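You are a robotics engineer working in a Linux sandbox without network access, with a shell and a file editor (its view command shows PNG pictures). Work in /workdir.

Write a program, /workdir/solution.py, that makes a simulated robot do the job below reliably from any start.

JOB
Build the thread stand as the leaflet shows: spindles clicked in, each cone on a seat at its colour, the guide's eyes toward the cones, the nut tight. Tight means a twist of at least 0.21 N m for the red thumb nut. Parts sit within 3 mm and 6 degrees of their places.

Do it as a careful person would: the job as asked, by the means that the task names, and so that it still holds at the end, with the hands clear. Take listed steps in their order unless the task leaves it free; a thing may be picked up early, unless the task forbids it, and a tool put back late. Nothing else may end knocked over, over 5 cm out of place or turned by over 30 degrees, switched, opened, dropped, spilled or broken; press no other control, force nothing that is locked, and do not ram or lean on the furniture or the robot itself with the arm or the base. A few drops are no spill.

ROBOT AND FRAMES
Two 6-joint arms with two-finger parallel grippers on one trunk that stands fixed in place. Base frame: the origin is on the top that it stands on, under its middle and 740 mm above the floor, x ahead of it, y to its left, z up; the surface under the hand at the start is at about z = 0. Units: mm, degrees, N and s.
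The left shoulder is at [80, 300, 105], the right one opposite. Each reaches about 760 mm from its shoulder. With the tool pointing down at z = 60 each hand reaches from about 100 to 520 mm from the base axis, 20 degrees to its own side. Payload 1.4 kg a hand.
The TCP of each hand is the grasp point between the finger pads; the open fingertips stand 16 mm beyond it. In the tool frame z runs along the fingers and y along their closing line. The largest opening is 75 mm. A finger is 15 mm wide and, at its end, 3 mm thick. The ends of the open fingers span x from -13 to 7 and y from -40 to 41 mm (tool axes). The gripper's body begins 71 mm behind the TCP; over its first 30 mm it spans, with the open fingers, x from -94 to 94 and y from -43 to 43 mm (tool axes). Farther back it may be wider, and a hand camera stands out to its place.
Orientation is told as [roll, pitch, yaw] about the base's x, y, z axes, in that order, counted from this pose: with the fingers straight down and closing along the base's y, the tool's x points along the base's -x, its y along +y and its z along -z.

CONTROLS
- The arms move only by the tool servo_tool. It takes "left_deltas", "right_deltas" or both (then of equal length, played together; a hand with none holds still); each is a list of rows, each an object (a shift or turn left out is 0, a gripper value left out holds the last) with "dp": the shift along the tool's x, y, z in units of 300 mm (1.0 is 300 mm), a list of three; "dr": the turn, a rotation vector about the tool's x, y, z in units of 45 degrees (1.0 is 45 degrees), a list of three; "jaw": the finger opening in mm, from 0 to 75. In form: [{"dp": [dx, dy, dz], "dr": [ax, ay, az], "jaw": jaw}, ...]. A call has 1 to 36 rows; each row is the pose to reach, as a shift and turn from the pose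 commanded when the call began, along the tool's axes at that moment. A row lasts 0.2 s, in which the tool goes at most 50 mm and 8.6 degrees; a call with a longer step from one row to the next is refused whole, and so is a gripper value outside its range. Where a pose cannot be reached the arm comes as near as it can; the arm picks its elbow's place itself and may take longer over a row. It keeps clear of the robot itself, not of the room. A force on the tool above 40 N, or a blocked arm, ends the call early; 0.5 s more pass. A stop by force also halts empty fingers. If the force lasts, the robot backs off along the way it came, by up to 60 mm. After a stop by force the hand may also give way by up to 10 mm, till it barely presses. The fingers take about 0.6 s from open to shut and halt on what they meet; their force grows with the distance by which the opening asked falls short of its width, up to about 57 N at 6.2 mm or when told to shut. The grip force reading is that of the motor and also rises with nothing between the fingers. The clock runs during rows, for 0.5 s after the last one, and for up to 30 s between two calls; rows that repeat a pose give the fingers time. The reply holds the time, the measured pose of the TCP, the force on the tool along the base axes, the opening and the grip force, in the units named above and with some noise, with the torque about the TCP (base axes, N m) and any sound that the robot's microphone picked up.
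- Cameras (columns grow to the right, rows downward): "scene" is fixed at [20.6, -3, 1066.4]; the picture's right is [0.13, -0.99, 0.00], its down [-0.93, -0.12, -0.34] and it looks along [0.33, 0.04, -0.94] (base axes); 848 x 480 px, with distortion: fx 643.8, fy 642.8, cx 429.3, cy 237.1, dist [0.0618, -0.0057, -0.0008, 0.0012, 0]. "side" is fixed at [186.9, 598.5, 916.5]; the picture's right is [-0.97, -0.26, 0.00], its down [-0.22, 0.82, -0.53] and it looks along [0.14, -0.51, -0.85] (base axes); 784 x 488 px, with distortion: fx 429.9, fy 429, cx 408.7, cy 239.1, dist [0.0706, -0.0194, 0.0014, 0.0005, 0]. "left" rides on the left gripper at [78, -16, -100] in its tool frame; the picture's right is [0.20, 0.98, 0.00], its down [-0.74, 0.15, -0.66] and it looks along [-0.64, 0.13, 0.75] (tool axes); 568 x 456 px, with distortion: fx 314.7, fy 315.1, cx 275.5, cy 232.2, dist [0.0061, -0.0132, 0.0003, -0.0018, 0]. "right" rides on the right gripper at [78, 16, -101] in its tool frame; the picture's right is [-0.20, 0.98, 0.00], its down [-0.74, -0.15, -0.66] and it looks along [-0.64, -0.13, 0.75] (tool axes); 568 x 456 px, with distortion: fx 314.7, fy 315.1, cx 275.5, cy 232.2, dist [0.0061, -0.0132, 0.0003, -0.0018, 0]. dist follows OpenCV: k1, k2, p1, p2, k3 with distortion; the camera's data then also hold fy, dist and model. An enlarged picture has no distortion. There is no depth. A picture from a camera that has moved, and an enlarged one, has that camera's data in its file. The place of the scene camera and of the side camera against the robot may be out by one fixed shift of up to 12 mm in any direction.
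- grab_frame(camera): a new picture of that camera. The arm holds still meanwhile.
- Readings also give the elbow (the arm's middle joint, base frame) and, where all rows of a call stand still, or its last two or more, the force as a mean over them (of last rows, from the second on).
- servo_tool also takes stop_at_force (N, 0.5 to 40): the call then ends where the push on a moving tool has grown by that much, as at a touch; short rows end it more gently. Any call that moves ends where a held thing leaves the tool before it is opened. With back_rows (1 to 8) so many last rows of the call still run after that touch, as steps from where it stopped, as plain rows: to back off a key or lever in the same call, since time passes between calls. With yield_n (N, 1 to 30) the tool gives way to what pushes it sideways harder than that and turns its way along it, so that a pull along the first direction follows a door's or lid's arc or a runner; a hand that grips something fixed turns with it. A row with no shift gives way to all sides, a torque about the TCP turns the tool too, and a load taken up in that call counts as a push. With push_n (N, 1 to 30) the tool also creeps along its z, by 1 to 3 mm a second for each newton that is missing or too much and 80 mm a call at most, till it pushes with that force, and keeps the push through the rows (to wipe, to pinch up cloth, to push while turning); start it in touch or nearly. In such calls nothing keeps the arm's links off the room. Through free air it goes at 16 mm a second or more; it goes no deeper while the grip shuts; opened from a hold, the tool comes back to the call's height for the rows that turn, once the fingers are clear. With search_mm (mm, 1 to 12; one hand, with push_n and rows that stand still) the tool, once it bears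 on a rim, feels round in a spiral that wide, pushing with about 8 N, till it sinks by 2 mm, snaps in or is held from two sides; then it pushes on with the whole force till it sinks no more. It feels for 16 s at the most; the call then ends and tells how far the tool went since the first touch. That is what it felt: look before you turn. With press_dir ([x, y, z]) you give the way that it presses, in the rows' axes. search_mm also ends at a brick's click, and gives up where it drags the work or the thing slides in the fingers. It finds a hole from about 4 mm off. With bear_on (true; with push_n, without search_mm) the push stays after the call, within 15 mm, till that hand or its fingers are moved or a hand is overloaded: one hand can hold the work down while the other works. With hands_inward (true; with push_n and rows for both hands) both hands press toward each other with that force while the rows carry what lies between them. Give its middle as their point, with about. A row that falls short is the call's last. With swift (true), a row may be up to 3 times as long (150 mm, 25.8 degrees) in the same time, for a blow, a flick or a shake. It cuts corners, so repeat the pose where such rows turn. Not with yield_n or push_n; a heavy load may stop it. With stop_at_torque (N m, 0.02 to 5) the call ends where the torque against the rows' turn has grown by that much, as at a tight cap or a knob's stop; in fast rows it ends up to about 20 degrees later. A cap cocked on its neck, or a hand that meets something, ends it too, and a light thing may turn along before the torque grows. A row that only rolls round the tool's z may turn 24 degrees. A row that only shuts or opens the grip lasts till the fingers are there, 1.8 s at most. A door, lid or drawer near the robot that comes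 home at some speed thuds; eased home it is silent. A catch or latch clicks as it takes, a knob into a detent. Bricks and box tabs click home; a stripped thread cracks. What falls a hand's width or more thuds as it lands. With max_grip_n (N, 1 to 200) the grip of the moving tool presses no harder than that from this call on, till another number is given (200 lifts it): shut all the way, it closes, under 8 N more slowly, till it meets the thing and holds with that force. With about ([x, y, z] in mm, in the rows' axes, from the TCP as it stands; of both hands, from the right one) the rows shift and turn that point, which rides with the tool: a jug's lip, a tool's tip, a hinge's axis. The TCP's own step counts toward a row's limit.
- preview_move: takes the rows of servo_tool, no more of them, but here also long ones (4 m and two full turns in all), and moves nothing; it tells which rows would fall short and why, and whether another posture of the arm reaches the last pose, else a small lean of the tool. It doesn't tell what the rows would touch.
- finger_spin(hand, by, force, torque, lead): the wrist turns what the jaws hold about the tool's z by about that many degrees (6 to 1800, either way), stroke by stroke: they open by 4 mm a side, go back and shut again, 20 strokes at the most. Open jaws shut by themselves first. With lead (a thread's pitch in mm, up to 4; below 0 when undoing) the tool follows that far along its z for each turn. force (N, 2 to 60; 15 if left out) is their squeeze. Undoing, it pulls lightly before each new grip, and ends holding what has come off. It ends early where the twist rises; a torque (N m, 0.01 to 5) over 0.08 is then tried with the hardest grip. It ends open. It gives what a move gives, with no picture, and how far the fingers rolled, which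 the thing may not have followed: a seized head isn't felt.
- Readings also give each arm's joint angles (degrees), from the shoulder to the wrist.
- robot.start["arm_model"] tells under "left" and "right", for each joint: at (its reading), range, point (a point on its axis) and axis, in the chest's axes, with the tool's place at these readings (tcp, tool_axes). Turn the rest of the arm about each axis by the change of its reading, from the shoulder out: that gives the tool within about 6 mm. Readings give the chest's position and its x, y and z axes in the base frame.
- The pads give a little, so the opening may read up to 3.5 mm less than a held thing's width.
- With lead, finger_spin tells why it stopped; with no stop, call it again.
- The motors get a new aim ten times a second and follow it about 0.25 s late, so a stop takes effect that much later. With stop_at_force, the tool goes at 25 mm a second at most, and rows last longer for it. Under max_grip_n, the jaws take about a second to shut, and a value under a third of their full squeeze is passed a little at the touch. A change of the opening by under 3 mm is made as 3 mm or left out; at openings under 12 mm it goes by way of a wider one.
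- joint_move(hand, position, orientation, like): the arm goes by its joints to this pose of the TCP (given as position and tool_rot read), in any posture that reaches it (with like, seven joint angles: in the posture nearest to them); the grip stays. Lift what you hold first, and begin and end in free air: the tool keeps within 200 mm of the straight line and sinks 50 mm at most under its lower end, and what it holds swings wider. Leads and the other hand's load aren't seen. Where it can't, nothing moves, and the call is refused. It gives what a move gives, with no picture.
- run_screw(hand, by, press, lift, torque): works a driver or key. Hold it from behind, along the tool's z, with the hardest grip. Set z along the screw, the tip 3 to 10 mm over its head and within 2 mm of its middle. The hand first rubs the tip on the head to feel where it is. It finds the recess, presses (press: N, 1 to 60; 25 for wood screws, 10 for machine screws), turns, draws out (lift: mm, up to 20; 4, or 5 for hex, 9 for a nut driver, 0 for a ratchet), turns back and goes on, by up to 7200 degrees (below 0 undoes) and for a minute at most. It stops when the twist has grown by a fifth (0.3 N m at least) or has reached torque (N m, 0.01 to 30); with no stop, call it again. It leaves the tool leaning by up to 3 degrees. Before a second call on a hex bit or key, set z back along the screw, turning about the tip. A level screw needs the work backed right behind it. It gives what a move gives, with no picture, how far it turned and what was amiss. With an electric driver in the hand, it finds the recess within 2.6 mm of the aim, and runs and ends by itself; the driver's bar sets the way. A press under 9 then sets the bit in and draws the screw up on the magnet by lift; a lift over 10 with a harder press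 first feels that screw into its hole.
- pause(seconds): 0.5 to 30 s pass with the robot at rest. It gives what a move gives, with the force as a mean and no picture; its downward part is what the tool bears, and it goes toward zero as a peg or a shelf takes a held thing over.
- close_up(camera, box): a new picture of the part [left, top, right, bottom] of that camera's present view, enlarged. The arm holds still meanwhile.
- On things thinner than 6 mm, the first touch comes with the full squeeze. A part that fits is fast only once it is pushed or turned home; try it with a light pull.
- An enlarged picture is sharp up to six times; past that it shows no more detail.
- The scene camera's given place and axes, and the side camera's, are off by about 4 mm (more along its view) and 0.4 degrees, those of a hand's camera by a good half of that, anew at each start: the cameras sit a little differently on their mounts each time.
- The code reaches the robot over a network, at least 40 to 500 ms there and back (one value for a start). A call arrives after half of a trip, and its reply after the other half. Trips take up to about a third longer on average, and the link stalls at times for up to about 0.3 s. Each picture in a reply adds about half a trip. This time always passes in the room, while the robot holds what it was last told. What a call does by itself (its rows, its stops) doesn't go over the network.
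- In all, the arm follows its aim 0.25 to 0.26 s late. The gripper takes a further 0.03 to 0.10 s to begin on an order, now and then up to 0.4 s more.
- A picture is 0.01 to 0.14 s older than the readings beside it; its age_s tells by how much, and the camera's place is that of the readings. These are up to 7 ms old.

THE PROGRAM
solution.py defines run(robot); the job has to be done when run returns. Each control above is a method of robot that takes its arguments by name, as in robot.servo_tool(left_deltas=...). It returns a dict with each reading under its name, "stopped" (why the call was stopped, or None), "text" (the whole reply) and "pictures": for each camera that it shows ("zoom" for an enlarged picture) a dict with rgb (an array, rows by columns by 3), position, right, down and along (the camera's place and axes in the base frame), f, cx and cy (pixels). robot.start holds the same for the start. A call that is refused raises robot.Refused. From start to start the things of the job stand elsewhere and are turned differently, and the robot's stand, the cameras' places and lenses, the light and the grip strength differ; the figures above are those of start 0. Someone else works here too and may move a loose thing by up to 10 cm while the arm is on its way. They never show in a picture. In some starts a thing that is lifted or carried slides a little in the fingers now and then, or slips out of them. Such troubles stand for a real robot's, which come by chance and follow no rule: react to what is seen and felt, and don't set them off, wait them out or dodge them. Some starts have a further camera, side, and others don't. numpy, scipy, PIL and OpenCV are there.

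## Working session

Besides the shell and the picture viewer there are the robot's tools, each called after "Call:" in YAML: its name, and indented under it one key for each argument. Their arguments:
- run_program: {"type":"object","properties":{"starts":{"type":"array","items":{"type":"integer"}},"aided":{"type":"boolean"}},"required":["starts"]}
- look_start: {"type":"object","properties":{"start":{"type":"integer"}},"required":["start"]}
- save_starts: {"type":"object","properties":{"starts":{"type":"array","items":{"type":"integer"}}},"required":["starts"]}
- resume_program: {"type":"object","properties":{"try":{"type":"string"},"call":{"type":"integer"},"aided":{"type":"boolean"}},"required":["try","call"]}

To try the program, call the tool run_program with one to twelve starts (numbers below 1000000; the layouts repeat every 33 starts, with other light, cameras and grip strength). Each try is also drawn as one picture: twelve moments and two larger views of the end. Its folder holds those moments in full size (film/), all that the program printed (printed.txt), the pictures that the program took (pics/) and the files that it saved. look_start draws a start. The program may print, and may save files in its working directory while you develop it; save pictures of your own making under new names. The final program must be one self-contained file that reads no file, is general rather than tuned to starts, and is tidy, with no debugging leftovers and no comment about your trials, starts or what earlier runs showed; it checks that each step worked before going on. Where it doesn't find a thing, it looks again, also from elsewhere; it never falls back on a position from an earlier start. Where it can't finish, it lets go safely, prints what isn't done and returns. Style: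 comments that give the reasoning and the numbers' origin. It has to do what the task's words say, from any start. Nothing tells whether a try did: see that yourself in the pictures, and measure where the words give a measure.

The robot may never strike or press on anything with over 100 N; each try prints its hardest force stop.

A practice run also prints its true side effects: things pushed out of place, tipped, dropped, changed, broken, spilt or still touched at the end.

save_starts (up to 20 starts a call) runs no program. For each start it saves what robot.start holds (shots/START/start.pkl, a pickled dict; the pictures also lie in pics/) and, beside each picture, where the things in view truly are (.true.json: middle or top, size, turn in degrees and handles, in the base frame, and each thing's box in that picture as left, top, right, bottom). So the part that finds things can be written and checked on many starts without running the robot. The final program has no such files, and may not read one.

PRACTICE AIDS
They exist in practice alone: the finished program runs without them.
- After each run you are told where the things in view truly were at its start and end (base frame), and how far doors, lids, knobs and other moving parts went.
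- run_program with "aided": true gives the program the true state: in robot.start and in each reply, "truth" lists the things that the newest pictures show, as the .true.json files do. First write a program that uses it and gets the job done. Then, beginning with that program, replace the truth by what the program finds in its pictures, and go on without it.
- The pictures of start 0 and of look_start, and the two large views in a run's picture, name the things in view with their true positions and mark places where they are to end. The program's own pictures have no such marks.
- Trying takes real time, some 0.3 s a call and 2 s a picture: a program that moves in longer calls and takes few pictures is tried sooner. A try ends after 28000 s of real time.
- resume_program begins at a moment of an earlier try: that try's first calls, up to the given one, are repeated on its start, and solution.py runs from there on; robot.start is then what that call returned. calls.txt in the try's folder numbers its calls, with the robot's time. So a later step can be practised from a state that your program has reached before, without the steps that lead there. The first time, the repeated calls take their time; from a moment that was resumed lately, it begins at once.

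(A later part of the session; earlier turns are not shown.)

```bash
cd /workdir; cat src/40_arm.py src/45_armclass.py src/50_cell.py
```

```text
# ----------------------------------------------------------------------------------------------
# The arms. Joint angles are kept as six radians, signed alike for both arms. The link lengths
# and joint ranges are those of robot.start["arm_model"], turned back to the zero pose.
# ----------------------------------------------------------------------------------------------
TOOL_DOWN = np.diag([-1.0, 1.0, -1.0, 1.0])
LOW = np.array([-148, -88, 2, -88, -88, -118]) * DEG
HIGH = np.array([148, 118, 175, 88, 88, 118]) * DEG
UPPER_ARM, FOREARM, WRIST, REACH = 264.0, (245.0, 0.0, 60.0), 74.0, (44.0, 0.0, 166.3)
LINK_MASS = (1.5, 1.0, 0.5, 1.1)  # kg, rough: they only scale the sag that is calibrated
STIFFNESS = np.array([80, 80, 80, 25, 10, 10])  # N m a radian, from the force readings in a push
FRICTION = np.array([0.28, 0.55, 0.65, 0.5, 0.45, 0.37]) * DEG  # how far a joint rests behind its aim

# What may differ from the readings, as (usual value, deviation), in mm and degrees: joint zeros,
# the foot's place and tilt, the camera's mount, sag per N m of gravity, and play in the joints.
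ERRORS = np.array([(0, 1.5)] * 6 + [(0, 6)] * 3 + [(0, 0.8)] * 2 + [(0, 2.5)] * 3 + [(0, 0.3)] * 3
                  + [(0, 1e-3), (0.06, 0.05), (0.14, 0.07), (0.14, 0.1), (0.27, 0.1), (0, 1e-3)]
                  + [(-0.15, 0.03), (-0.02, 0.02), (0, 0.02), (-0.02, 0.02), (-0.06, 0.03), (-0.02, 0.02)])


def links(foot, q):
    """Frames of the six joints and of the TCP; q may hold many postures."""
    q = np.moveaxis(np.asarray(q), -1, 0)
    frames = [foot @ turn(2, q[0])]
    for offset, axis, angle in (((20, 0, 105), 1, q[1]), ((0, 0, UPPER_ARM), 1, q[2] - np.pi / 2),
                                (FOREARM, 1, q[3] - np.pi / 2), ((0, 0, -WRIST), 0, -q[4]),
                                ((0, 0, 0), 2, -q[5])):
        frames.append(frames[-1] @ shift(offset) @ turn(axis, angle))
    return frames + [frames[-1] @ TOOL_DOWN @ shift(REACH)]


def jacobian(frames, point):
    """Rows: turn and shift (mm) of a point on the hand for one radian of each joint."""
    axes = np.stack([frames[j][..., :3, k] * sign for j, (k, sign) in
                     enumerate(((2, 1), (1, 1), (1, 1), (1, 1), (0, -1), (2, -1)))], -2)
    levers = np.stack([point - frame[..., :3, 3] for frame in frames[:6]], -2)
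    return np.swapaxes(np.concatenate([axes, np.cross(axes, levers)], -1), -1, -2)


def gravity(frames):
    """The joints' torque (N m) from the arm's weight."""
    places = [frame[..., :3, 3] for frame in frames]
    centres = [(places[j] + places[j + 1]) / 2 for j in (1, 2, 3)] + [0.7 * places[5] + 0.3 * places[6]]
    return sum(-9.81e-3 * mass * jacobian(frames, centre)[..., 5, :] * (np.arange(6) <= last)
               for mass, centre, last in zip(LINK_MASS, centres, (1, 2, 3, 5)))


def solve_joints(foot, T):
    """Joint angles for TCP poses, NaN where the arm is too short. The last two axes meet in the
    plane of the first four links, so the solution is closed."""
    W = inv(foot) @ T @ shift(np.negative(REACH)) @ TOOL_DOWN
    heading = np.arctan2(W[..., 1, 3], W[..., 0, 3])
    W = turn(2, -heading) @ W
    pitch = np.arctan2(W[..., 0, 2], W[..., 2, 2])
    out = W[..., 0, 3] - 20 + WRIST * np.sin(pitch)
    up = W[..., 2, 3] - 105 + WRIST * np.cos(pitch)
    forearm = np.linalg.norm(FOREARM)
    cosine = (out ** 2 + up ** 2 - UPPER_ARM ** 2 - forearm ** 2) / (2 * UPPER_ARM * forearm)
    bend = np.arccos(np.where(np.abs(cosine) <= 1, cosine, np.nan))
    shoulder = np.arctan2(out, up) - np.arctan2(forearm * np.sin(bend), UPPER_ARM + forearm * np.cos(bend))
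    elbow = bend + np.arctan2(FOREARM[2], FOREARM[0])
    return np.stack([heading, shoulder, elbow, pitch + np.pi - shoulder - elbow,
                     np.arcsin(np.clip(W[..., 1, 2], -1, 1)), -np.arctan2(W[..., 1, 0], W[..., 1, 1])], -1)


def joint_room(q):
    """Degrees to the nearest joint limit; negative where there is no such posture."""
    return np.nan_to_num(np.minimum(q - LOW, HIGH - q).min(-1) / DEG, nan=-99)


def tool_turn(heading, tilt):
    """The tool pointing down, tipped by tilt toward a heading, with its closing line level."""
    return turn(2, heading) @ turn(1, np.negative(tilt)) @ TOOL_DOWN


def eased(distance):
    """Shares of a way that is so many full rows long, with a soft start and end."""
    n = int(np.ceil(1.5 * distance)) + 1
    t = np.arange(1, n + 1) / n
    return t * t * (3 - 2 * t)


class Arm:
    """One arm: its readings (q), its command (aim), and the model that tells where it truly is."""

    def __init__(self, cell, name):
        self.cell, self.name = cell, name
        self.side = 1 if name == "right" else -1
        self.foot = shift(*cell.reply["arm_model"][name]["point"][0][:2], 0)
        self.errors = ERRORS[:, 0].copy()
        self.q = self.aim = solve_joints(self.foot, self.read_pose())
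        self.mount = inv(self.read_pose()) @ camera_pose(cell.reply["pictures"][name])
        self.way = np.zeros(6)  # on which side of its play each joint lies, -1 to 1
        self.load = np.zeros(6)  # the part of the command's lead that only carries weight
        self.held = self.in_hand = None

    def reading(self, what):
        return np.array(self.cell.reply[f"{self.name}_{what}"])

    def read_pose(self):
        turned = Rotation.from_euler("xyz", self.reading("tool_rot"), degrees=True)
        return pose(turned.as_rotvec(), self.reading("position")) @ TOOL_DOWN

    def update(self):
        q = solve_joints(self.foot, self.read_pose())
        self.way = np.clip(self.way + (q - self.q) / (0.15 * DEG), -1, 1)
        self.q = q
        if self.held:
            self.held.T = self.tcp() @ self.in_hand

    # The model.
    def true_foot(self, errors):
        return self.foot @ pose((*errors[9:11] * DEG, 0), errors[6:9])

    def bias(self, q, way, errors):
        return (errors[:6] + errors[17:23] * gravity(links(self.foot, q)) + errors[23:] * way) * DEG

    def frames(self, q, way=0, errors=None):
        errors = self.errors if errors is None else errors
        return links(self.true_foot(errors), q + self.bias(q, way, errors))

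    def lens_mount(self, errors=None):
        errors = self.errors if errors is None else errors
        return shift(errors[11:14]) @ self.mount @ pose(errors[14:17] * DEG)

    def tcp(self):
        return self.frames(self.q, self.way)[-1]

    def joints_for(self, T, way=0):
        """The readings at which the TCP is truly at T."""
        q = solve_joints(self.true_foot(self.errors), T)
        return q - self.bias(q - self.errors[:6] * DEG, way, self.errors)

    def body(self, q=None, opening=None):
        """The hand and the links as things, at present or for many postures."""
        frames = self.frames(self.q, self.way) if q is None else self.frames(q)
        opening = self.reading("gripper_width") if opening is None else opening
        return [Thing("hand", hand_shape(2 * round(float(opening) / 2)), frames[-1]),
                Thing("camera", CAMERA_CASE, frames[-1] @ self.lens_mount()),
                Thing("bracket", BRACKET, frames[-1]),
                *(Thing("link", LINKS[j], frames[j]) for j in (3, 2, 1, 0))]

    # Motion.
    def send(self, aims, jaw=None, **options):
        """Commands these postures, one to a row. A call's rows count from its first pose, so
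        16 rows of 8 degrees keep their turn under half a circle."""
        for first in range(0, len(aims), 16):
            batch = np.array(aims[first:first + 16])
            rows = [{"dp": (T[:3, 3] / 300).tolist(),
                     "dr": (Rotation.from_matrix(T[:3, :3]).as_rotvec() / (45 * DEG)).tolist(),
                     **({} if jaw is None else {"jaw": float(jaw)})}
                    for T in inv(links(self.foot, self.aim)[-1]) @ links(self.foot, batch)[-1]]
            reply = self.cell.call("servo_tool", **{self.name + "_deltas": rows}, **options)
            self.aim = batch[-1]
            if reply["stopped"] or "out of reach" in reply["text"]:
                self.take_up_command()
                raise Trouble(f"the {self.name} arm stopped: {reply['stopped'] or 'out of reach'}")

    def take_up_command(self):
        """Rows count from the command, which a stop leaves unknown. joint_move sets it anew."""
        T = links(self.foot, self.q + self.load)[-1]
        self.aim = self.q + self.load
        turned = Rotation.from_matrix((T @ TOOL_DOWN)[:3, :3]).as_euler("xyz", degrees=True)
        self.cell.call("joint_move", hand=self.name, position=T[:3, 3].tolist(),
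                       orientation=turned.tolist())

    def follow(self, postures, jaw=None):
        """Goes through the postures; each joint's command leads by what its friction takes."""
        lead, resting, aims, start = self.aim - self.q, self.q, [], self.q
        for q in postures:
            moving = np.abs(q - resting) > 0.05 * DEG
            lead = np.where(moving, self.load + np.sign(q - resting) * FRICTION, lead)
            resting = np.where(moving, q, resting)
            aims.append(np.clip(resting + lead, LOW, HIGH))
        self.send(aims + aims[-1:], jaw)
        ran = np.abs(self.q - start) > 0.3 * DEG
        rest = self.aim - self.q - np.sign(self.way) * FRICTION
        self.load = np.where(ran & (np.abs(rest) < 2 * FRICTION), (self.load + rest) / 2, self.load)

    def line_to(self, T, pace=25.0):
        """Postures along the straight line to T, up to pace mm apart."""
        start = self.tcp()
        twist = twist_between(start, T)
        rows = max(np.linalg.norm(twist[3:]) / pace, np.linalg.norm(twist[:3]) / (6 * DEG))
        poses = np.array([nudged(start, twist * share) for share in eased(rows)])
        plain = self.joints_for(poses)
        if joint_room(plain).min() < 0.5:
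            raise Trouble(f"the {self.name} arm cannot reach along that line")
        steps = np.diff(np.vstack([self.joints_for(start), plain]), axis=0)
        ways = itertools.accumulate(steps, lambda way, step: np.clip(way + step / (0.08 * DEG), -1, 1),
                                    initial=self.way)
        return self.joints_for(poses, np.array(list(ways))[1:])

    def glide(self, T, pace=25.0, jaw=None):
        self.follow(self.line_to(T, pace), jaw)

    def settle(self, T, within=0.5, point=(0, 0, 0)):
        """Creeps up to T till a point on the hand (tool frame) is within so many mm."""
        for _ in range(4):
            if np.linalg.norm(apply(T, point) - apply(self.tcp(), point)) < within:
                break
            self.glide(T)

    def bear(self, T, point, force, torque=(0, 0, 0)):
        """The command at which the hand, held at T, presses on a point with this force (N) and
        torque (N m). Simply aiming deeper would push sideways as well."""
        q = self.joints_for(T)
        J = jacobian(self.frames(q), point)
        return q + self.load + (np.dot(torque, J[:3]) + np.dot(force, J[3:]) / 1000) / STIFFNESS

    def ramp(self, aims, step=1.0):
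        """Moves the command through these postures, by some degrees a row, and rests."""
        rows = [self.aim]
        for aim in aims:
            rows += list(np.linspace(rows[-1], aim, int(np.abs(aim - rows[-1]).max() / (step * DEG)) + 2)[1:])
        self.send(rows[1:] + rows[-1:] * 2)

    def jaws(self, opening, rows=4, **options):
        self.send([self.aim] * rows, opening, **options)


# ----------------------------------------------------------------------------------------------
# The cell: both arms, the cameras and all that is known to stand on the table.
# ----------------------------------------------------------------------------------------------
FAR = 45.0  # clearances beyond this all count the same


def clearance(movers, obstacles):
    """The least gap between the movers, which have many poses each, and the obstacles."""
    points = np.concatenate([apply(m.T, m.shape.skin) for m in movers], -2).astype(np.float32)
    gaps = np.full(len(points), FAR)
    low, high = points.min(1), points.max(1)
    for thing in obstacles:
        corners = apply(thing.T, thing.shape.corners)
        lo, hi = corners.min(0) - FAR, corners.max(0) + FAR
        rows = np.flatnonzero(((high > lo) & (low < hi)).all(1))
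        row, column = np.nonzero(((points[rows] > lo) & (points[rows] < hi)).all(2))
        if len(row):
            np.minimum.at(gaps, rows[row], thing.shape.gap(apply(inv(thing.T), points[rows[row], column])))
    return gaps


def canopy(height, with_leaflet=False):
    """Room to keep out of where it is not known what stands there: the table up to some height,
    and the strip beyond the arms' reach in which a leaflet may lean."""
    solids = [box((130, 900), (-900, 900), (0, height))]
    if with_leaflet:
        solids.append(Solid([(x, y, z) for y in (-900, 900) for x, z in ((510, 0), (670, 280), (900, 280), (900, 0))]))
    return Thing("canopy", Shape(solids), np.eye(4))


class Cell:
    def __init__(self, robot):
        self.robot, self.reply = robot, robot.start
        self.random = np.random.default_rng(0)
        self.arms = [Arm(self, "left"), Arm(self, "right")]
        self.fixed = {name: picture for name, picture in robot.start["pictures"].items()
                      if name not in ("left", "right")}
        self.places = {name: camera_pose(picture) for name, picture in self.fixed.items()}
        self.lenses = {name: Lens(picture) for name, picture in robot.start["pictures"].items()}
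        self.things = []
        # The table, sunk a little as fingertips have to work right on it, and the scene camera's pole.
        self.fixtures = [Thing("table", Shape([box((-500, 1500), (-1500, 1500), (-100, -10))]), np.eye(4)),
                         Thing("pole", Shape([drum((65, 0), (65, 70)), drum((40, 0), (40, 1000))]), np.eye(4))]
        self.unknown = [canopy(205, True)]

    def call(self, name, **arguments):
        try:
            reply = getattr(self.robot, name)(**arguments)
        except self.robot.Refused as refusal:
            raise Trouble(f"{name} was refused: {refusal}")
        if "left_position" in reply:
            self.reply = reply
            for arm in self.arms:
                arm.update()
        return reply

    def other(self, arm):
        return self.arms[arm is self.arms[0]]

    # Pictures.
    def view(self, eye, about=None, width=None):
        """A picture by an arm or a fixed camera; enlarged if a point and a width (mm) are given."""
        name = eye.name if isinstance(eye, Arm) else eye
        T = eye.tcp() @ eye.lens_mount() if isinstance(eye, Arm) else self.places[name]
        lens = self.lenses[name]
        if about is None:
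            picture = self.call("grab_frame", camera=name)["pictures"][name]
        else:
            local = apply(inv(T), about)
            # Six times is the most that an enlarged picture resolves.
            half = np.clip(width / 2 * lens.focal[0] / max(local[2], 30), lens.size[1] / 12, lens.size[1] / 2)
            half = half * lens.size / lens.size[1]
            middle = np.clip(lens.project(local), half, lens.size - half)
            frame = [int(round(v)) for v in (*(middle - half), *(middle + half))]
            picture = self.call("close_up", camera=name, box=frame)["pictures"]["zoom"]
        return View(picture, Thing(name, None, T), self.blockers(eye))

    def blockers(self, eye):
        return [part for arm in self.arms for part in arm.body()
                if not (arm is eye and part.name in ("camera", "bracket"))] + self.fixtures[1:] * (eye != "scene")

    # Keeping clear.
    def standing(self, *without):
        held = [arm.held for arm in self.arms]
        return [thing for thing in self.things if thing not in held and thing not in without]

    def room(self, arm, postures, opening=None, around=None):
        """For each posture, the arm's clearance. Unless the obstacles are given, all count, and
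        so does what the arm carries."""
        hand, camera, bracket, wrist, forearm = arm.body(postures, opening)[:5]
        movers = [hand, camera, bracket]
        if around is None:
            other = self.other(arm)
            around = self.standing() + self.unknown + other.body() + [other.held] * bool(other.held)
            movers += [arm.held.at(hand.T @ arm.in_hand)] if arm.held else []
        around = around + self.fixtures
        # The links are only roughly known, so they keep 10 mm more.
        return np.minimum(clearance(movers, [*around, arm.body()[-1]]),
                          clearance([wrist, forearm], around) - 10)

    def raised(self, arm, q, rise):
        """The posture with the hand so much higher; it tips outward where the wrist runs out."""
        T = arm.frames(q)[-1]
        inward = unit((arm.foot[:3, 3] - T[:3, 3]) * (1, 1, 0))
        for pull in (0, 30, 60, 100, 150):
            high = arm.joints_for(shift(UP * rise + inward * pull) @ T)
            if np.isfinite(high).all():
                return np.clip(high, LOW + 3 * DEG, HIGH - 3 * DEG)
        return q

    def rows_through(self, arm, corners):
        """Postures along straight lines in joint space, paced to 40 mm and 7 degrees a row."""
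        fine = np.vstack([np.linspace(a, b, 30) for a, b in zip(corners, corners[1:])])
        poses = links(arm.foot, fine)[-1]
        steps = twist_between(poses[:-1], poses[1:])
        rows = np.maximum.reduce([np.linalg.norm(steps[:, 3:], axis=1) / 40,
                                  np.linalg.norm(steps[:, :3], axis=1) / (7 * DEG),
                                  np.abs(np.diff(fine, axis=0)).max(1) / (9 * DEG)])
        done = np.r_[0, np.cumsum(rows + 1e-9)]
        # Three rows to speed up and three to slow down.
        speeds = np.minimum(1, np.minimum(*(np.arange(1, int(done[-1]) + 5)[::k] for k in (1, -1))) / 4)
        marks = np.cumsum(speeds) / speeds.sum() * done[-1]
        return np.stack([np.interp(marks, done, joint) for joint in fine.T], 1)

    def route(self, arm, goal, opening=None):
        """Rows to a posture that keep 25 mm from all things, less only near the two ends."""
        if joint_room(goal) < 0:
            return None
        heights = [arm.frames(q)[-1][2, 3] for q in (arm.q, goal)]
        best = (-np.inf, None)
        for height in (0, 140, 200, 260, 320, 400):
            tops = [self.raised(arm, q, max(height - z, 25 * (height > 0))) for q, z in zip((arm.q, goal), heights)]
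            rows = self.rows_through(arm, [arm.q, *(tops if height else []), goal])
            path = np.vstack([arm.q, rows])
            checked = np.vstack([path[0], np.stack([(path[1:] + path[:-1]) / 2, path[1:]], 1).reshape(-1, 6)])
            gaps = self.room(arm, checked, opening)
            places = links(arm.foot, checked)[-1][:, :3, 3]
            ends = [gaps[k] - 3 + 0.2 * np.linalg.norm(places - places[k], axis=1) for k in (0, -1)]
            spare = (gaps - np.minimum(np.minimum(*ends), 25)).min()
            if spare > best[0]:
                best = (spare, rows)
            if spare >= 0:
                break
        return best[1] if best[0] > -8 else None

    def travel(self, arm, goal, opening=None):
        rows = self.route(arm, goal, opening)
        if rows is None:
            raise Trouble(f"no free way for the {arm.name} arm")
        arm.follow(rows, opening)

    def park(self, arm):
        """High up and turned to its own side, where it is out of the way and of the pictures."""
        heading = -arm.side * 50 * DEG
        place = arm.foot[:3, 3] + (290 * np.cos(heading), 290 * np.sin(heading), 330)
        goal = arm.joints_for(shift(place) @ tool_turn(heading, 40 * DEG))
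        if np.abs(goal - arm.q).max() > 3 * DEG:
            self.travel(arm, goal)

    # Looking.
    def outlooks(self, arm, target, distance, elevation, bearing=(-180, 180), count=20000):
        """Postures in which the hand's camera has the target in the half of its picture that
        the fingers leave free. The ranges tell where the camera may be, seen from the target."""
        far = self.random.uniform(*distance, count)
        up, around, roll, pitch, pan = (self.random.uniform(*span, count) * DEG for span in
                                        (elevation, bearing, (-180, 180), (-27, -12), (-20, 20)))
        T = shift(target) @ turn(2, around) @ turn(1, -up - np.pi / 2)
        T[:, :3, 3] -= T[:, :3, 2] * far[:, None]
        postures = arm.joints_for(T @ turn(2, roll) @ turn(1, pan) @ turn(0, pitch) @ inv(arm.lens_mount()))
        # Near its own foot the arm would refuse to go on.
        frames = links(arm.foot, np.nan_to_num(postures))
        outside = np.min([np.linalg.norm((T[:, :2, 3] - arm.foot[:2, 3]), axis=1)
                          for T in (frames[-1], frames[-1] @ arm.mount)], 0) > 150
        return postures[(joint_room(postures) > 6) & outside & (np.abs(postures[:, 0]) < 110 * DEG)]

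    def sight(self, arm, q, points, things):
        """The share of the points that the arm's camera would see from this posture."""
        hand = arm.body(q)[0]
        T = hand.T @ arm.lens_mount()
        inside = self.lenses[arm.name].holds(self.lenses[arm.name].project(apply(inv(T), points)), 10)
        return (inside & ~hidden(points, T[:3, 3], [hand, *self.other(arm).body(), *things])).mean()

    def go_and_look(self, arm, postures, points, things, costs=0.0, needed=0.85):
        """Goes to the nearest of the postures that is free and shows the points."""
        costs = costs + np.linalg.norm((postures - arm.q) * (1, 1, 1, 0.7, 0.7, 0.5), axis=1)
        ranked = []
        for q in itertools.islice(self.free(arm, postures[np.argsort(costs)]), 120):
            share = self.sight(arm, q, points, things)
            if share > 0.3:
                ranked.append((-min(share, needed), len(ranked), q))
            if sum(entry[0] == -needed for entry in ranked) == 3:
                break
        for _, _, q in sorted(ranked)[:6]:
            rows = self.route(arm, q)
            if rows is not None:
                arm.follow(rows)
                return True
        return False

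    def free(self, arm, postures):
        """Those of the postures, in their order, that keep 20 mm from everything."""
        for first in range(0, len(postures), 40):
            batch = postures[first:first + 40]
            # A camera has no need to dip among the cones.
            above = clearance(arm.body(batch)[:2], [canopy(105)])
            yield from batch[np.minimum(self.room(arm, batch) - 10, above) > 20]
```

```bash
cd /workdir; cat src/60_calibrate.py src/70_handling.py
```

```text
# ----------------------------------------------------------------------------------------------
# Calibration. Each arm looks at the stand's base from several postures. The base's edges tell
# where the camera truly was, and the arm's model is fitted to that.
# ----------------------------------------------------------------------------------------------
def rise_from_start(cell):
    """Straight up, tipping outward as the wrist needs it, and then to the parking places."""
    for arm in cell.arms:
        arm.take_up_command()
        arm.glide(shift(arm.tcp()[:3, 3] + 160 * UP) @ tool_turn(arm.q[0], 35 * DEG), 35)
        cell.park(arm)


def sight_base(cell, arm, base, doubt):
    """One picture's measure of the base, which may appear up to doubt mm off its place."""
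    view = cell.view(arm)
    seen = base.at(base.T)
    if doubt > 4:
        sweep([view], seen, turn(2, np.arange(-6, 6.1, 1.5) * DEG * doubt / 50), doubt, doubt / 10)
    for reach in (max(doubt / 6, 4), 3):
        seen.cov = spread(seen.T, (4, 4, 3), (10, 10, 15))
        fit([view], [seen], reach, cell.things[1:])
    note("base sighting", arm.name, [view], [seen], twist_between(base.T, seen.T))
    if seen.support < 0.6 or seen.seen < 120:
        return None
    # The model itself is good to about 0.08 degrees and 0.35 mm.
    cov = seen.posterior + spread(seen.T, [0.08] * 3, [0.35] * 3)
    return arm.q, arm.way, inv(view.camera.T) @ seen.T, np.linalg.cholesky(inv(cov)).T


def fit_model(sightings, base, guess):
    """Fits the errors of the arms, and the base's place on the table. Returns the misfits."""
    arms = [arm for arm in sightings if sightings[arm]]
    data = {arm: [np.array(column) for column in zip(*sightings[arm])] for arm in arms}

    def unpack(x):
        T = nudged(guess, np.array([0, 0, 0.6 * DEG * x[2], 6 * x[0], 6 * x[1], 0]))
        return T, ERRORS[:, 0] + ERRORS[:, 1] * x[3:].reshape(len(arms), -1)

    def misfit(x):
        T, errors = unpack(x)
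        parts = []
        for arm, e in zip(arms, errors):
            q, way, seen, weight = data[arm]
            twists = twist_between(T, arm.frames(q, way, e)[-1] @ arm.lens_mount(e) @ seen)
            parts.append(np.einsum("nij,nj->ni", weight, twists).ravel())
        return np.concatenate([*parts, x])

    start = np.concatenate([np.zeros(3), *((arm.errors - ERRORS[:, 0]) / ERRORS[:, 1] for arm in arms)])
    result = least_squares(misfit, start, loss="soft_l1", f_scale=3, max_nfev=25)
    base.T, errors = unpack(result.x)
    for arm, e in zip(arms, errors):
        arm.errors = e
    return np.linalg.norm(result.fun[:-len(start)].reshape(-1, 6), axis=1)


def calibrate(cell, base, sightings, guess, count, distance, elevation):
    """Takes count more sightings with each arm, from postures unlike those so far."""
    marks = BASE.creases[::8, :3]
    for arm in cell.arms:
        postures = cell.outlooks(arm, base.middle(), distance, elevation, count=40000)[:800]
        visited, wanted = [entry[0] for entry in sightings[arm]], len(sightings[arm]) + count
        for _ in range(2 * count):
            novelty = np.min([np.linalg.norm(postures - q, axis=1) for q in visited or [arm.q]], 0)
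            if len(sightings[arm]) == wanted or not cell.go_and_look(
                    arm, postures, apply(base.T, marks), cell.things[1:], -3 * novelty * bool(visited), 0.7):
                break
            visited.append(arm.q)
            sighting = sight_base(cell, arm, base, (50, 40, 30, 20, 12)[min(len(sightings[arm]), 4)])
            if sighting:
                sightings[arm].append(sighting)
                note("model", arm.name, arm.q / DEG, fit_model(sightings, base, guess)[-1])
        if len(sightings[arm]) < wanted - 2:
            raise Trouble(f"the {arm.name} camera does not show the base clearly")
        cell.park(arm)


def look_over(cell):
    """Six pictures by each hand from 470 mm up, which between them cover all within reach."""
    pictures = []
    for arm in cell.arms:
        for way, headings in ((1, (55, 15, -25)), (-1, (-50, -20, 10))):
            for heading in headings:
                outer = -arm.side
                cell.travel(arm, np.array([outer * heading, -12, 85, 80, outer * way * 38, -outer * way * 108]) * DEG)
                pictures.append((cell.view(arm), arm, arm.q, arm.way))
        cell.park(arm)
    return pictures


# ----------------------------------------------------------------------------------------------
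# Handling. A grip is the tool's pose in the part's frame. The hand comes and goes along its own
# axis, which keeps the part in its camera's view, and it lifts and lowers straight up and down.
# ----------------------------------------------------------------------------------------------
class Lost(Trouble):
    """A part is not where it was seen last."""


Kind = collections.namedtuple("Kind", "grips turns width opening force")
Move = collections.namedtuple("Move", "cost arm grip seat")
ROUND = turn(2, np.arange(24) * 15 * DEG)
SQUARE = turn(2, np.arange(4) * np.pi / 2)


def grip(height, tilt, pad=0.0, along=0.0):
    """The part's point (along, 0, height) lies between the pads, pad mm beyond the TCP."""
    return shift(along, 0, height) @ tool_turn(0, tilt * DEG) @ shift(0, 0, -pad)


# Grips come with a cost. The wrist cannot point the tool straight down above z = 180, so tall
# work needs a tilt. At 10 degrees the wrist lies over the TCP, which suits a hard push.
KINDS = {
    SPINDLE: Kind([(abs(t - 10) / 15, grip(78, t)) for t in (10, 20, 0, 30, 40)], ROUND, 10, 26, 60),
    SEAT: Kind([(abs(t - 10) / 25, grip(19, t, 6)) for t in (10, 20, 0, 30, 40)], ROUND, 25, 42, 25),
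    CONE: Kind([(abs(t - 25) / 30, grip(72, t, 4)) for t in (25, 15, 35, 45, 55)], ROUND, 39, 58, 25),
    MAST: Kind([(abs(t - 30) / 30, grip(135, t)) for t in (30, 20, 40, 50)], SQUARE, 14, 32, 60),
}


def stance(cell, arm, kind, tools, rise, around):
    """Of several tool poses, the one that is best to come to, to leave, and to rise from by so
    many mm: its cost and its index."""
    ways = np.stack([tools @ shift(0, 0, -45), tools @ shift(0, 0, -20), tools,
                     shift(UP * rise / 2) @ tools, shift(UP * rise) @ tools], 1)
    q = arm.joints_for(ways)
    slack = joint_room(q).min(1)
    # A straight wrist is the most exact, and postures near a limit leave no room to correct.
    costs = np.where(slack > 3, (q[:, 2, 4] / 0.7) ** 2 + (q[:, 2, 5] / 1.8) ** 2
                     + np.maximum(10 - slack, 0) / 7, np.inf)
    best = (np.inf, None)
    for k in np.argsort(costs):
        if costs[k] >= best[0]:
            break
        gap = min(cell.room(arm, q[k, :3], kind.opening, around).min(),
                  cell.room(arm, q[k, 3:], kind.width, around).min())
        cost = costs[k] + (max(15 - gap, 0) / 6) ** 2
        if gap > 2.5 and cost < best[0]:
            best = (cost, k)
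    return best


def plan(cell, part, goal, rise, start=None):
    """The best arm and grip to take the part to a goal pose that is entered from rise mm above."""
    kind, around = KINDS[part.shape], cell.standing(part)
    start = part.T if start is None else start
    best = Move(np.inf, None, None, None)
    for arm in cell.arms:
        for cost, G in kind.grips:
            if cost < best.cost:
                pick_cost, i = stance(cell, arm, kind, start @ kind.turns @ G, 30, around)
                if cost + pick_cost < best.cost:
                    place_cost, j = stance(cell, arm, kind, goal @ kind.turns @ G, rise, around)
                    if cost + pick_cost + place_cost < best.cost:
                        best = Move(cost + pick_cost + place_cost, arm, kind.turns[i] @ G,
                                    kind.turns[j] @ inv(kind.turns[i]))
    return best


def free_length(arm, T, way, longest):
    """How far, up to longest mm, the tool can go from T along a direction."""
    lengths = np.arange(0, longest + 1, 5)
    poses = np.array([shift(way * length) @ T for length in lengths])
    blocked = np.flatnonzero(joint_room(arm.joints_for(poses)) < 2)
    return lengths[max(blocked[0] - 1, 0)] if len(blocked) else lengths[-1]


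def clear_of(part, T):
    """How far back along its axis the tool must be for even shut fingers to clear the part."""
    backs = np.arange(10, 130, 5)
    hands = Thing("hand", hand_shape(0), np.array([T @ shift(0, 0, -back) for back in backs]))
    return backs[np.argmax(clearance([hands], [part]) > 8)]


def inspect(cell, arm, part, reach):
    """Measures a standing part with the hand's camera."""
    view = cell.view(arm, part.middle(), 0.8 * part.size() + 2 * reach + 20)
    seen, others = part.at(part.T), cell.standing(part)
    sweep([view], seen, [np.eye(4)], reach, 1.5, others)
    # Its height is free by 1.5 mm, to take up what the arm's model misses here.
    seen.cov = spread(seen.T, (0.4, 0.4, 0.01 if KINDS[part.shape].turns is ROUND else 3), (5, 5, 1.5))
    fit([view], [seen], 2.5, others, {seen: part.T})
    note("inspect", [view], [seen], twist_between(part.T, seen.T))
    if seen.support < 0.55 or seen.seen < 25:
        raise Lost(f"the {part.name} is not where it was")
    part.T = seen.T


def pick(cell, part, move):
    arm, kind = move.arm, KINDS[part.shape]
    near = clear_of(part, part.T @ move.grip)
    T = part.T @ move.grip
    far = free_length(arm, T, -T[:3, 2], near + 40)
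    cell.travel(arm, arm.joints_for(T @ shift(0, 0, -far)), kind.opening)
    inspect(cell, arm, part, 12)
    arm.glide(part.T @ move.grip @ shift(0, 0, -min(near, far)))
    inspect(cell, arm, part, 4)
    T = part.T @ move.grip
    arm.glide(T, 12)
    arm.settle(T, 0.7)
    note("at grip", twist_between(T, arm.tcp()))
    arm.jaws(0, 6, max_grip_n=kind.force)
    note("shut", arm.reading("gripper_width"), arm.reading("gripper_force"), twist_between(T, arm.tcp()))
    if not kind.width - 5 < arm.reading("gripper_width") < kind.width + 3:
        arm.jaws(kind.opening)
        arm.glide(T @ shift(0, 0, -far))
        raise Lost(f"the fingers missed the {part.name}")
    arm.held, arm.in_hand = part, inv(arm.tcp()) @ part.T
    arm.glide(shift(UP * free_length(arm, T, UP, 70)) @ arm.tcp(), 12)
    note("lifted", arm.reading("gripper_width"), arm.reading("contact_force"))


def let_go(cell, arm):
    part, T = arm.held, arm.tcp()
    arm.jaws(KINDS[part.shape].opening)
    arm.held = None
    back = free_length(arm, T, -T[:3, 2], clear_of(part, T) + 15)
    arm.glide(T @ shift(0, 0, -back), 15)


def watch(cell, arm, point, things):
    """Brings the other arm's camera to see the point from the side of this arm's camera."""
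    watcher = cell.other(arm)
    sight = (arm.tcp() @ arm.lens_mount())[:3, 3] - point
    postures = cell.outlooks(watcher, point, (200, 520), (12, 50))
    across = (watcher.frames(postures)[-1] @ watcher.lens_mount())[:, :3, 3] - point
    alike = np.abs(unit(across[:, :2]) @ unit(sight[:2]))
    costs = 4 * alike ** 2 + np.linalg.norm(across, axis=1) / 100
    points = point + np.array(list(itertools.product((-12, 12), (-12, 12), (0, 25))))
    blockers = cell.standing(*things)
    return [watcher] if cell.go_and_look(watcher, postures, points, blockers, costs, 1.0) else []


def loose_in_hand(part, tool):
    """Between flat pads a part can slide and swing, but hardly leave their plane."""
    lever = np.eye(6)
    lever[3:, :3] = np.cross(np.eye(3), part.T[:3, 3] - tool[:3, 3]).T
    return lever @ spread(tool, (0.7, 2, 1), (2, 0.8, 2)) @ lever.T


def sight_work(cell, eyes, target, point, width, search):
    """Measures the held part and its target in the same pictures. Their distance from each other
    is then exact, whatever the arms' models miss. Returns the target as the first eye has it."""
    arm, others = eyes[0], cell.standing(target)
    part, tool, seen = arm.held, arm.tcp(), target.at(target.T)
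    views = [cell.view(eye, point, width) for eye in eyes]
    sweep(views[:1], seen, [np.eye(4)], 5, 0.7, [part, *others])
    for view in views[1:]:
        there = seen.at(seen.T)
        sweep([view], there, [np.eye(4)], 5, 0.7, [part, *others], view.camera.T[:3, :2].T)
        view.camera.T = seen.T @ inv(there.T) @ view.camera.T
        view.camera.cov = spread(view.camera.T, [0.15] * 3, [1.5] * 3)
    seen.cov = spread(seen.T, (0.3, 0.3, 0.5), (2.5, 2.5, 1.5))
    fit(views, [seen], 1.5, [part, *others], {seen: target.T})
    swings = inv(arm.in_hand) @ turn(1, np.arange(-search, search + 0.1, 0.75) * DEG) @ arm.in_hand
    before = part.T
    sweep(views, part, swings, search, 0.7, [seen, *others], tool[:3, [0, 2]].T)
    part.cov = loose_in_hand(part, tool)
    fit(views, [part, seen], 1.2, others, {seen: target.T, part: before})
    note("work", views, [part, seen], twist_between(before, part.T), twist_between(target.T, seen.T))
    arm.in_hand = inv(tool) @ part.T
    return seen
```

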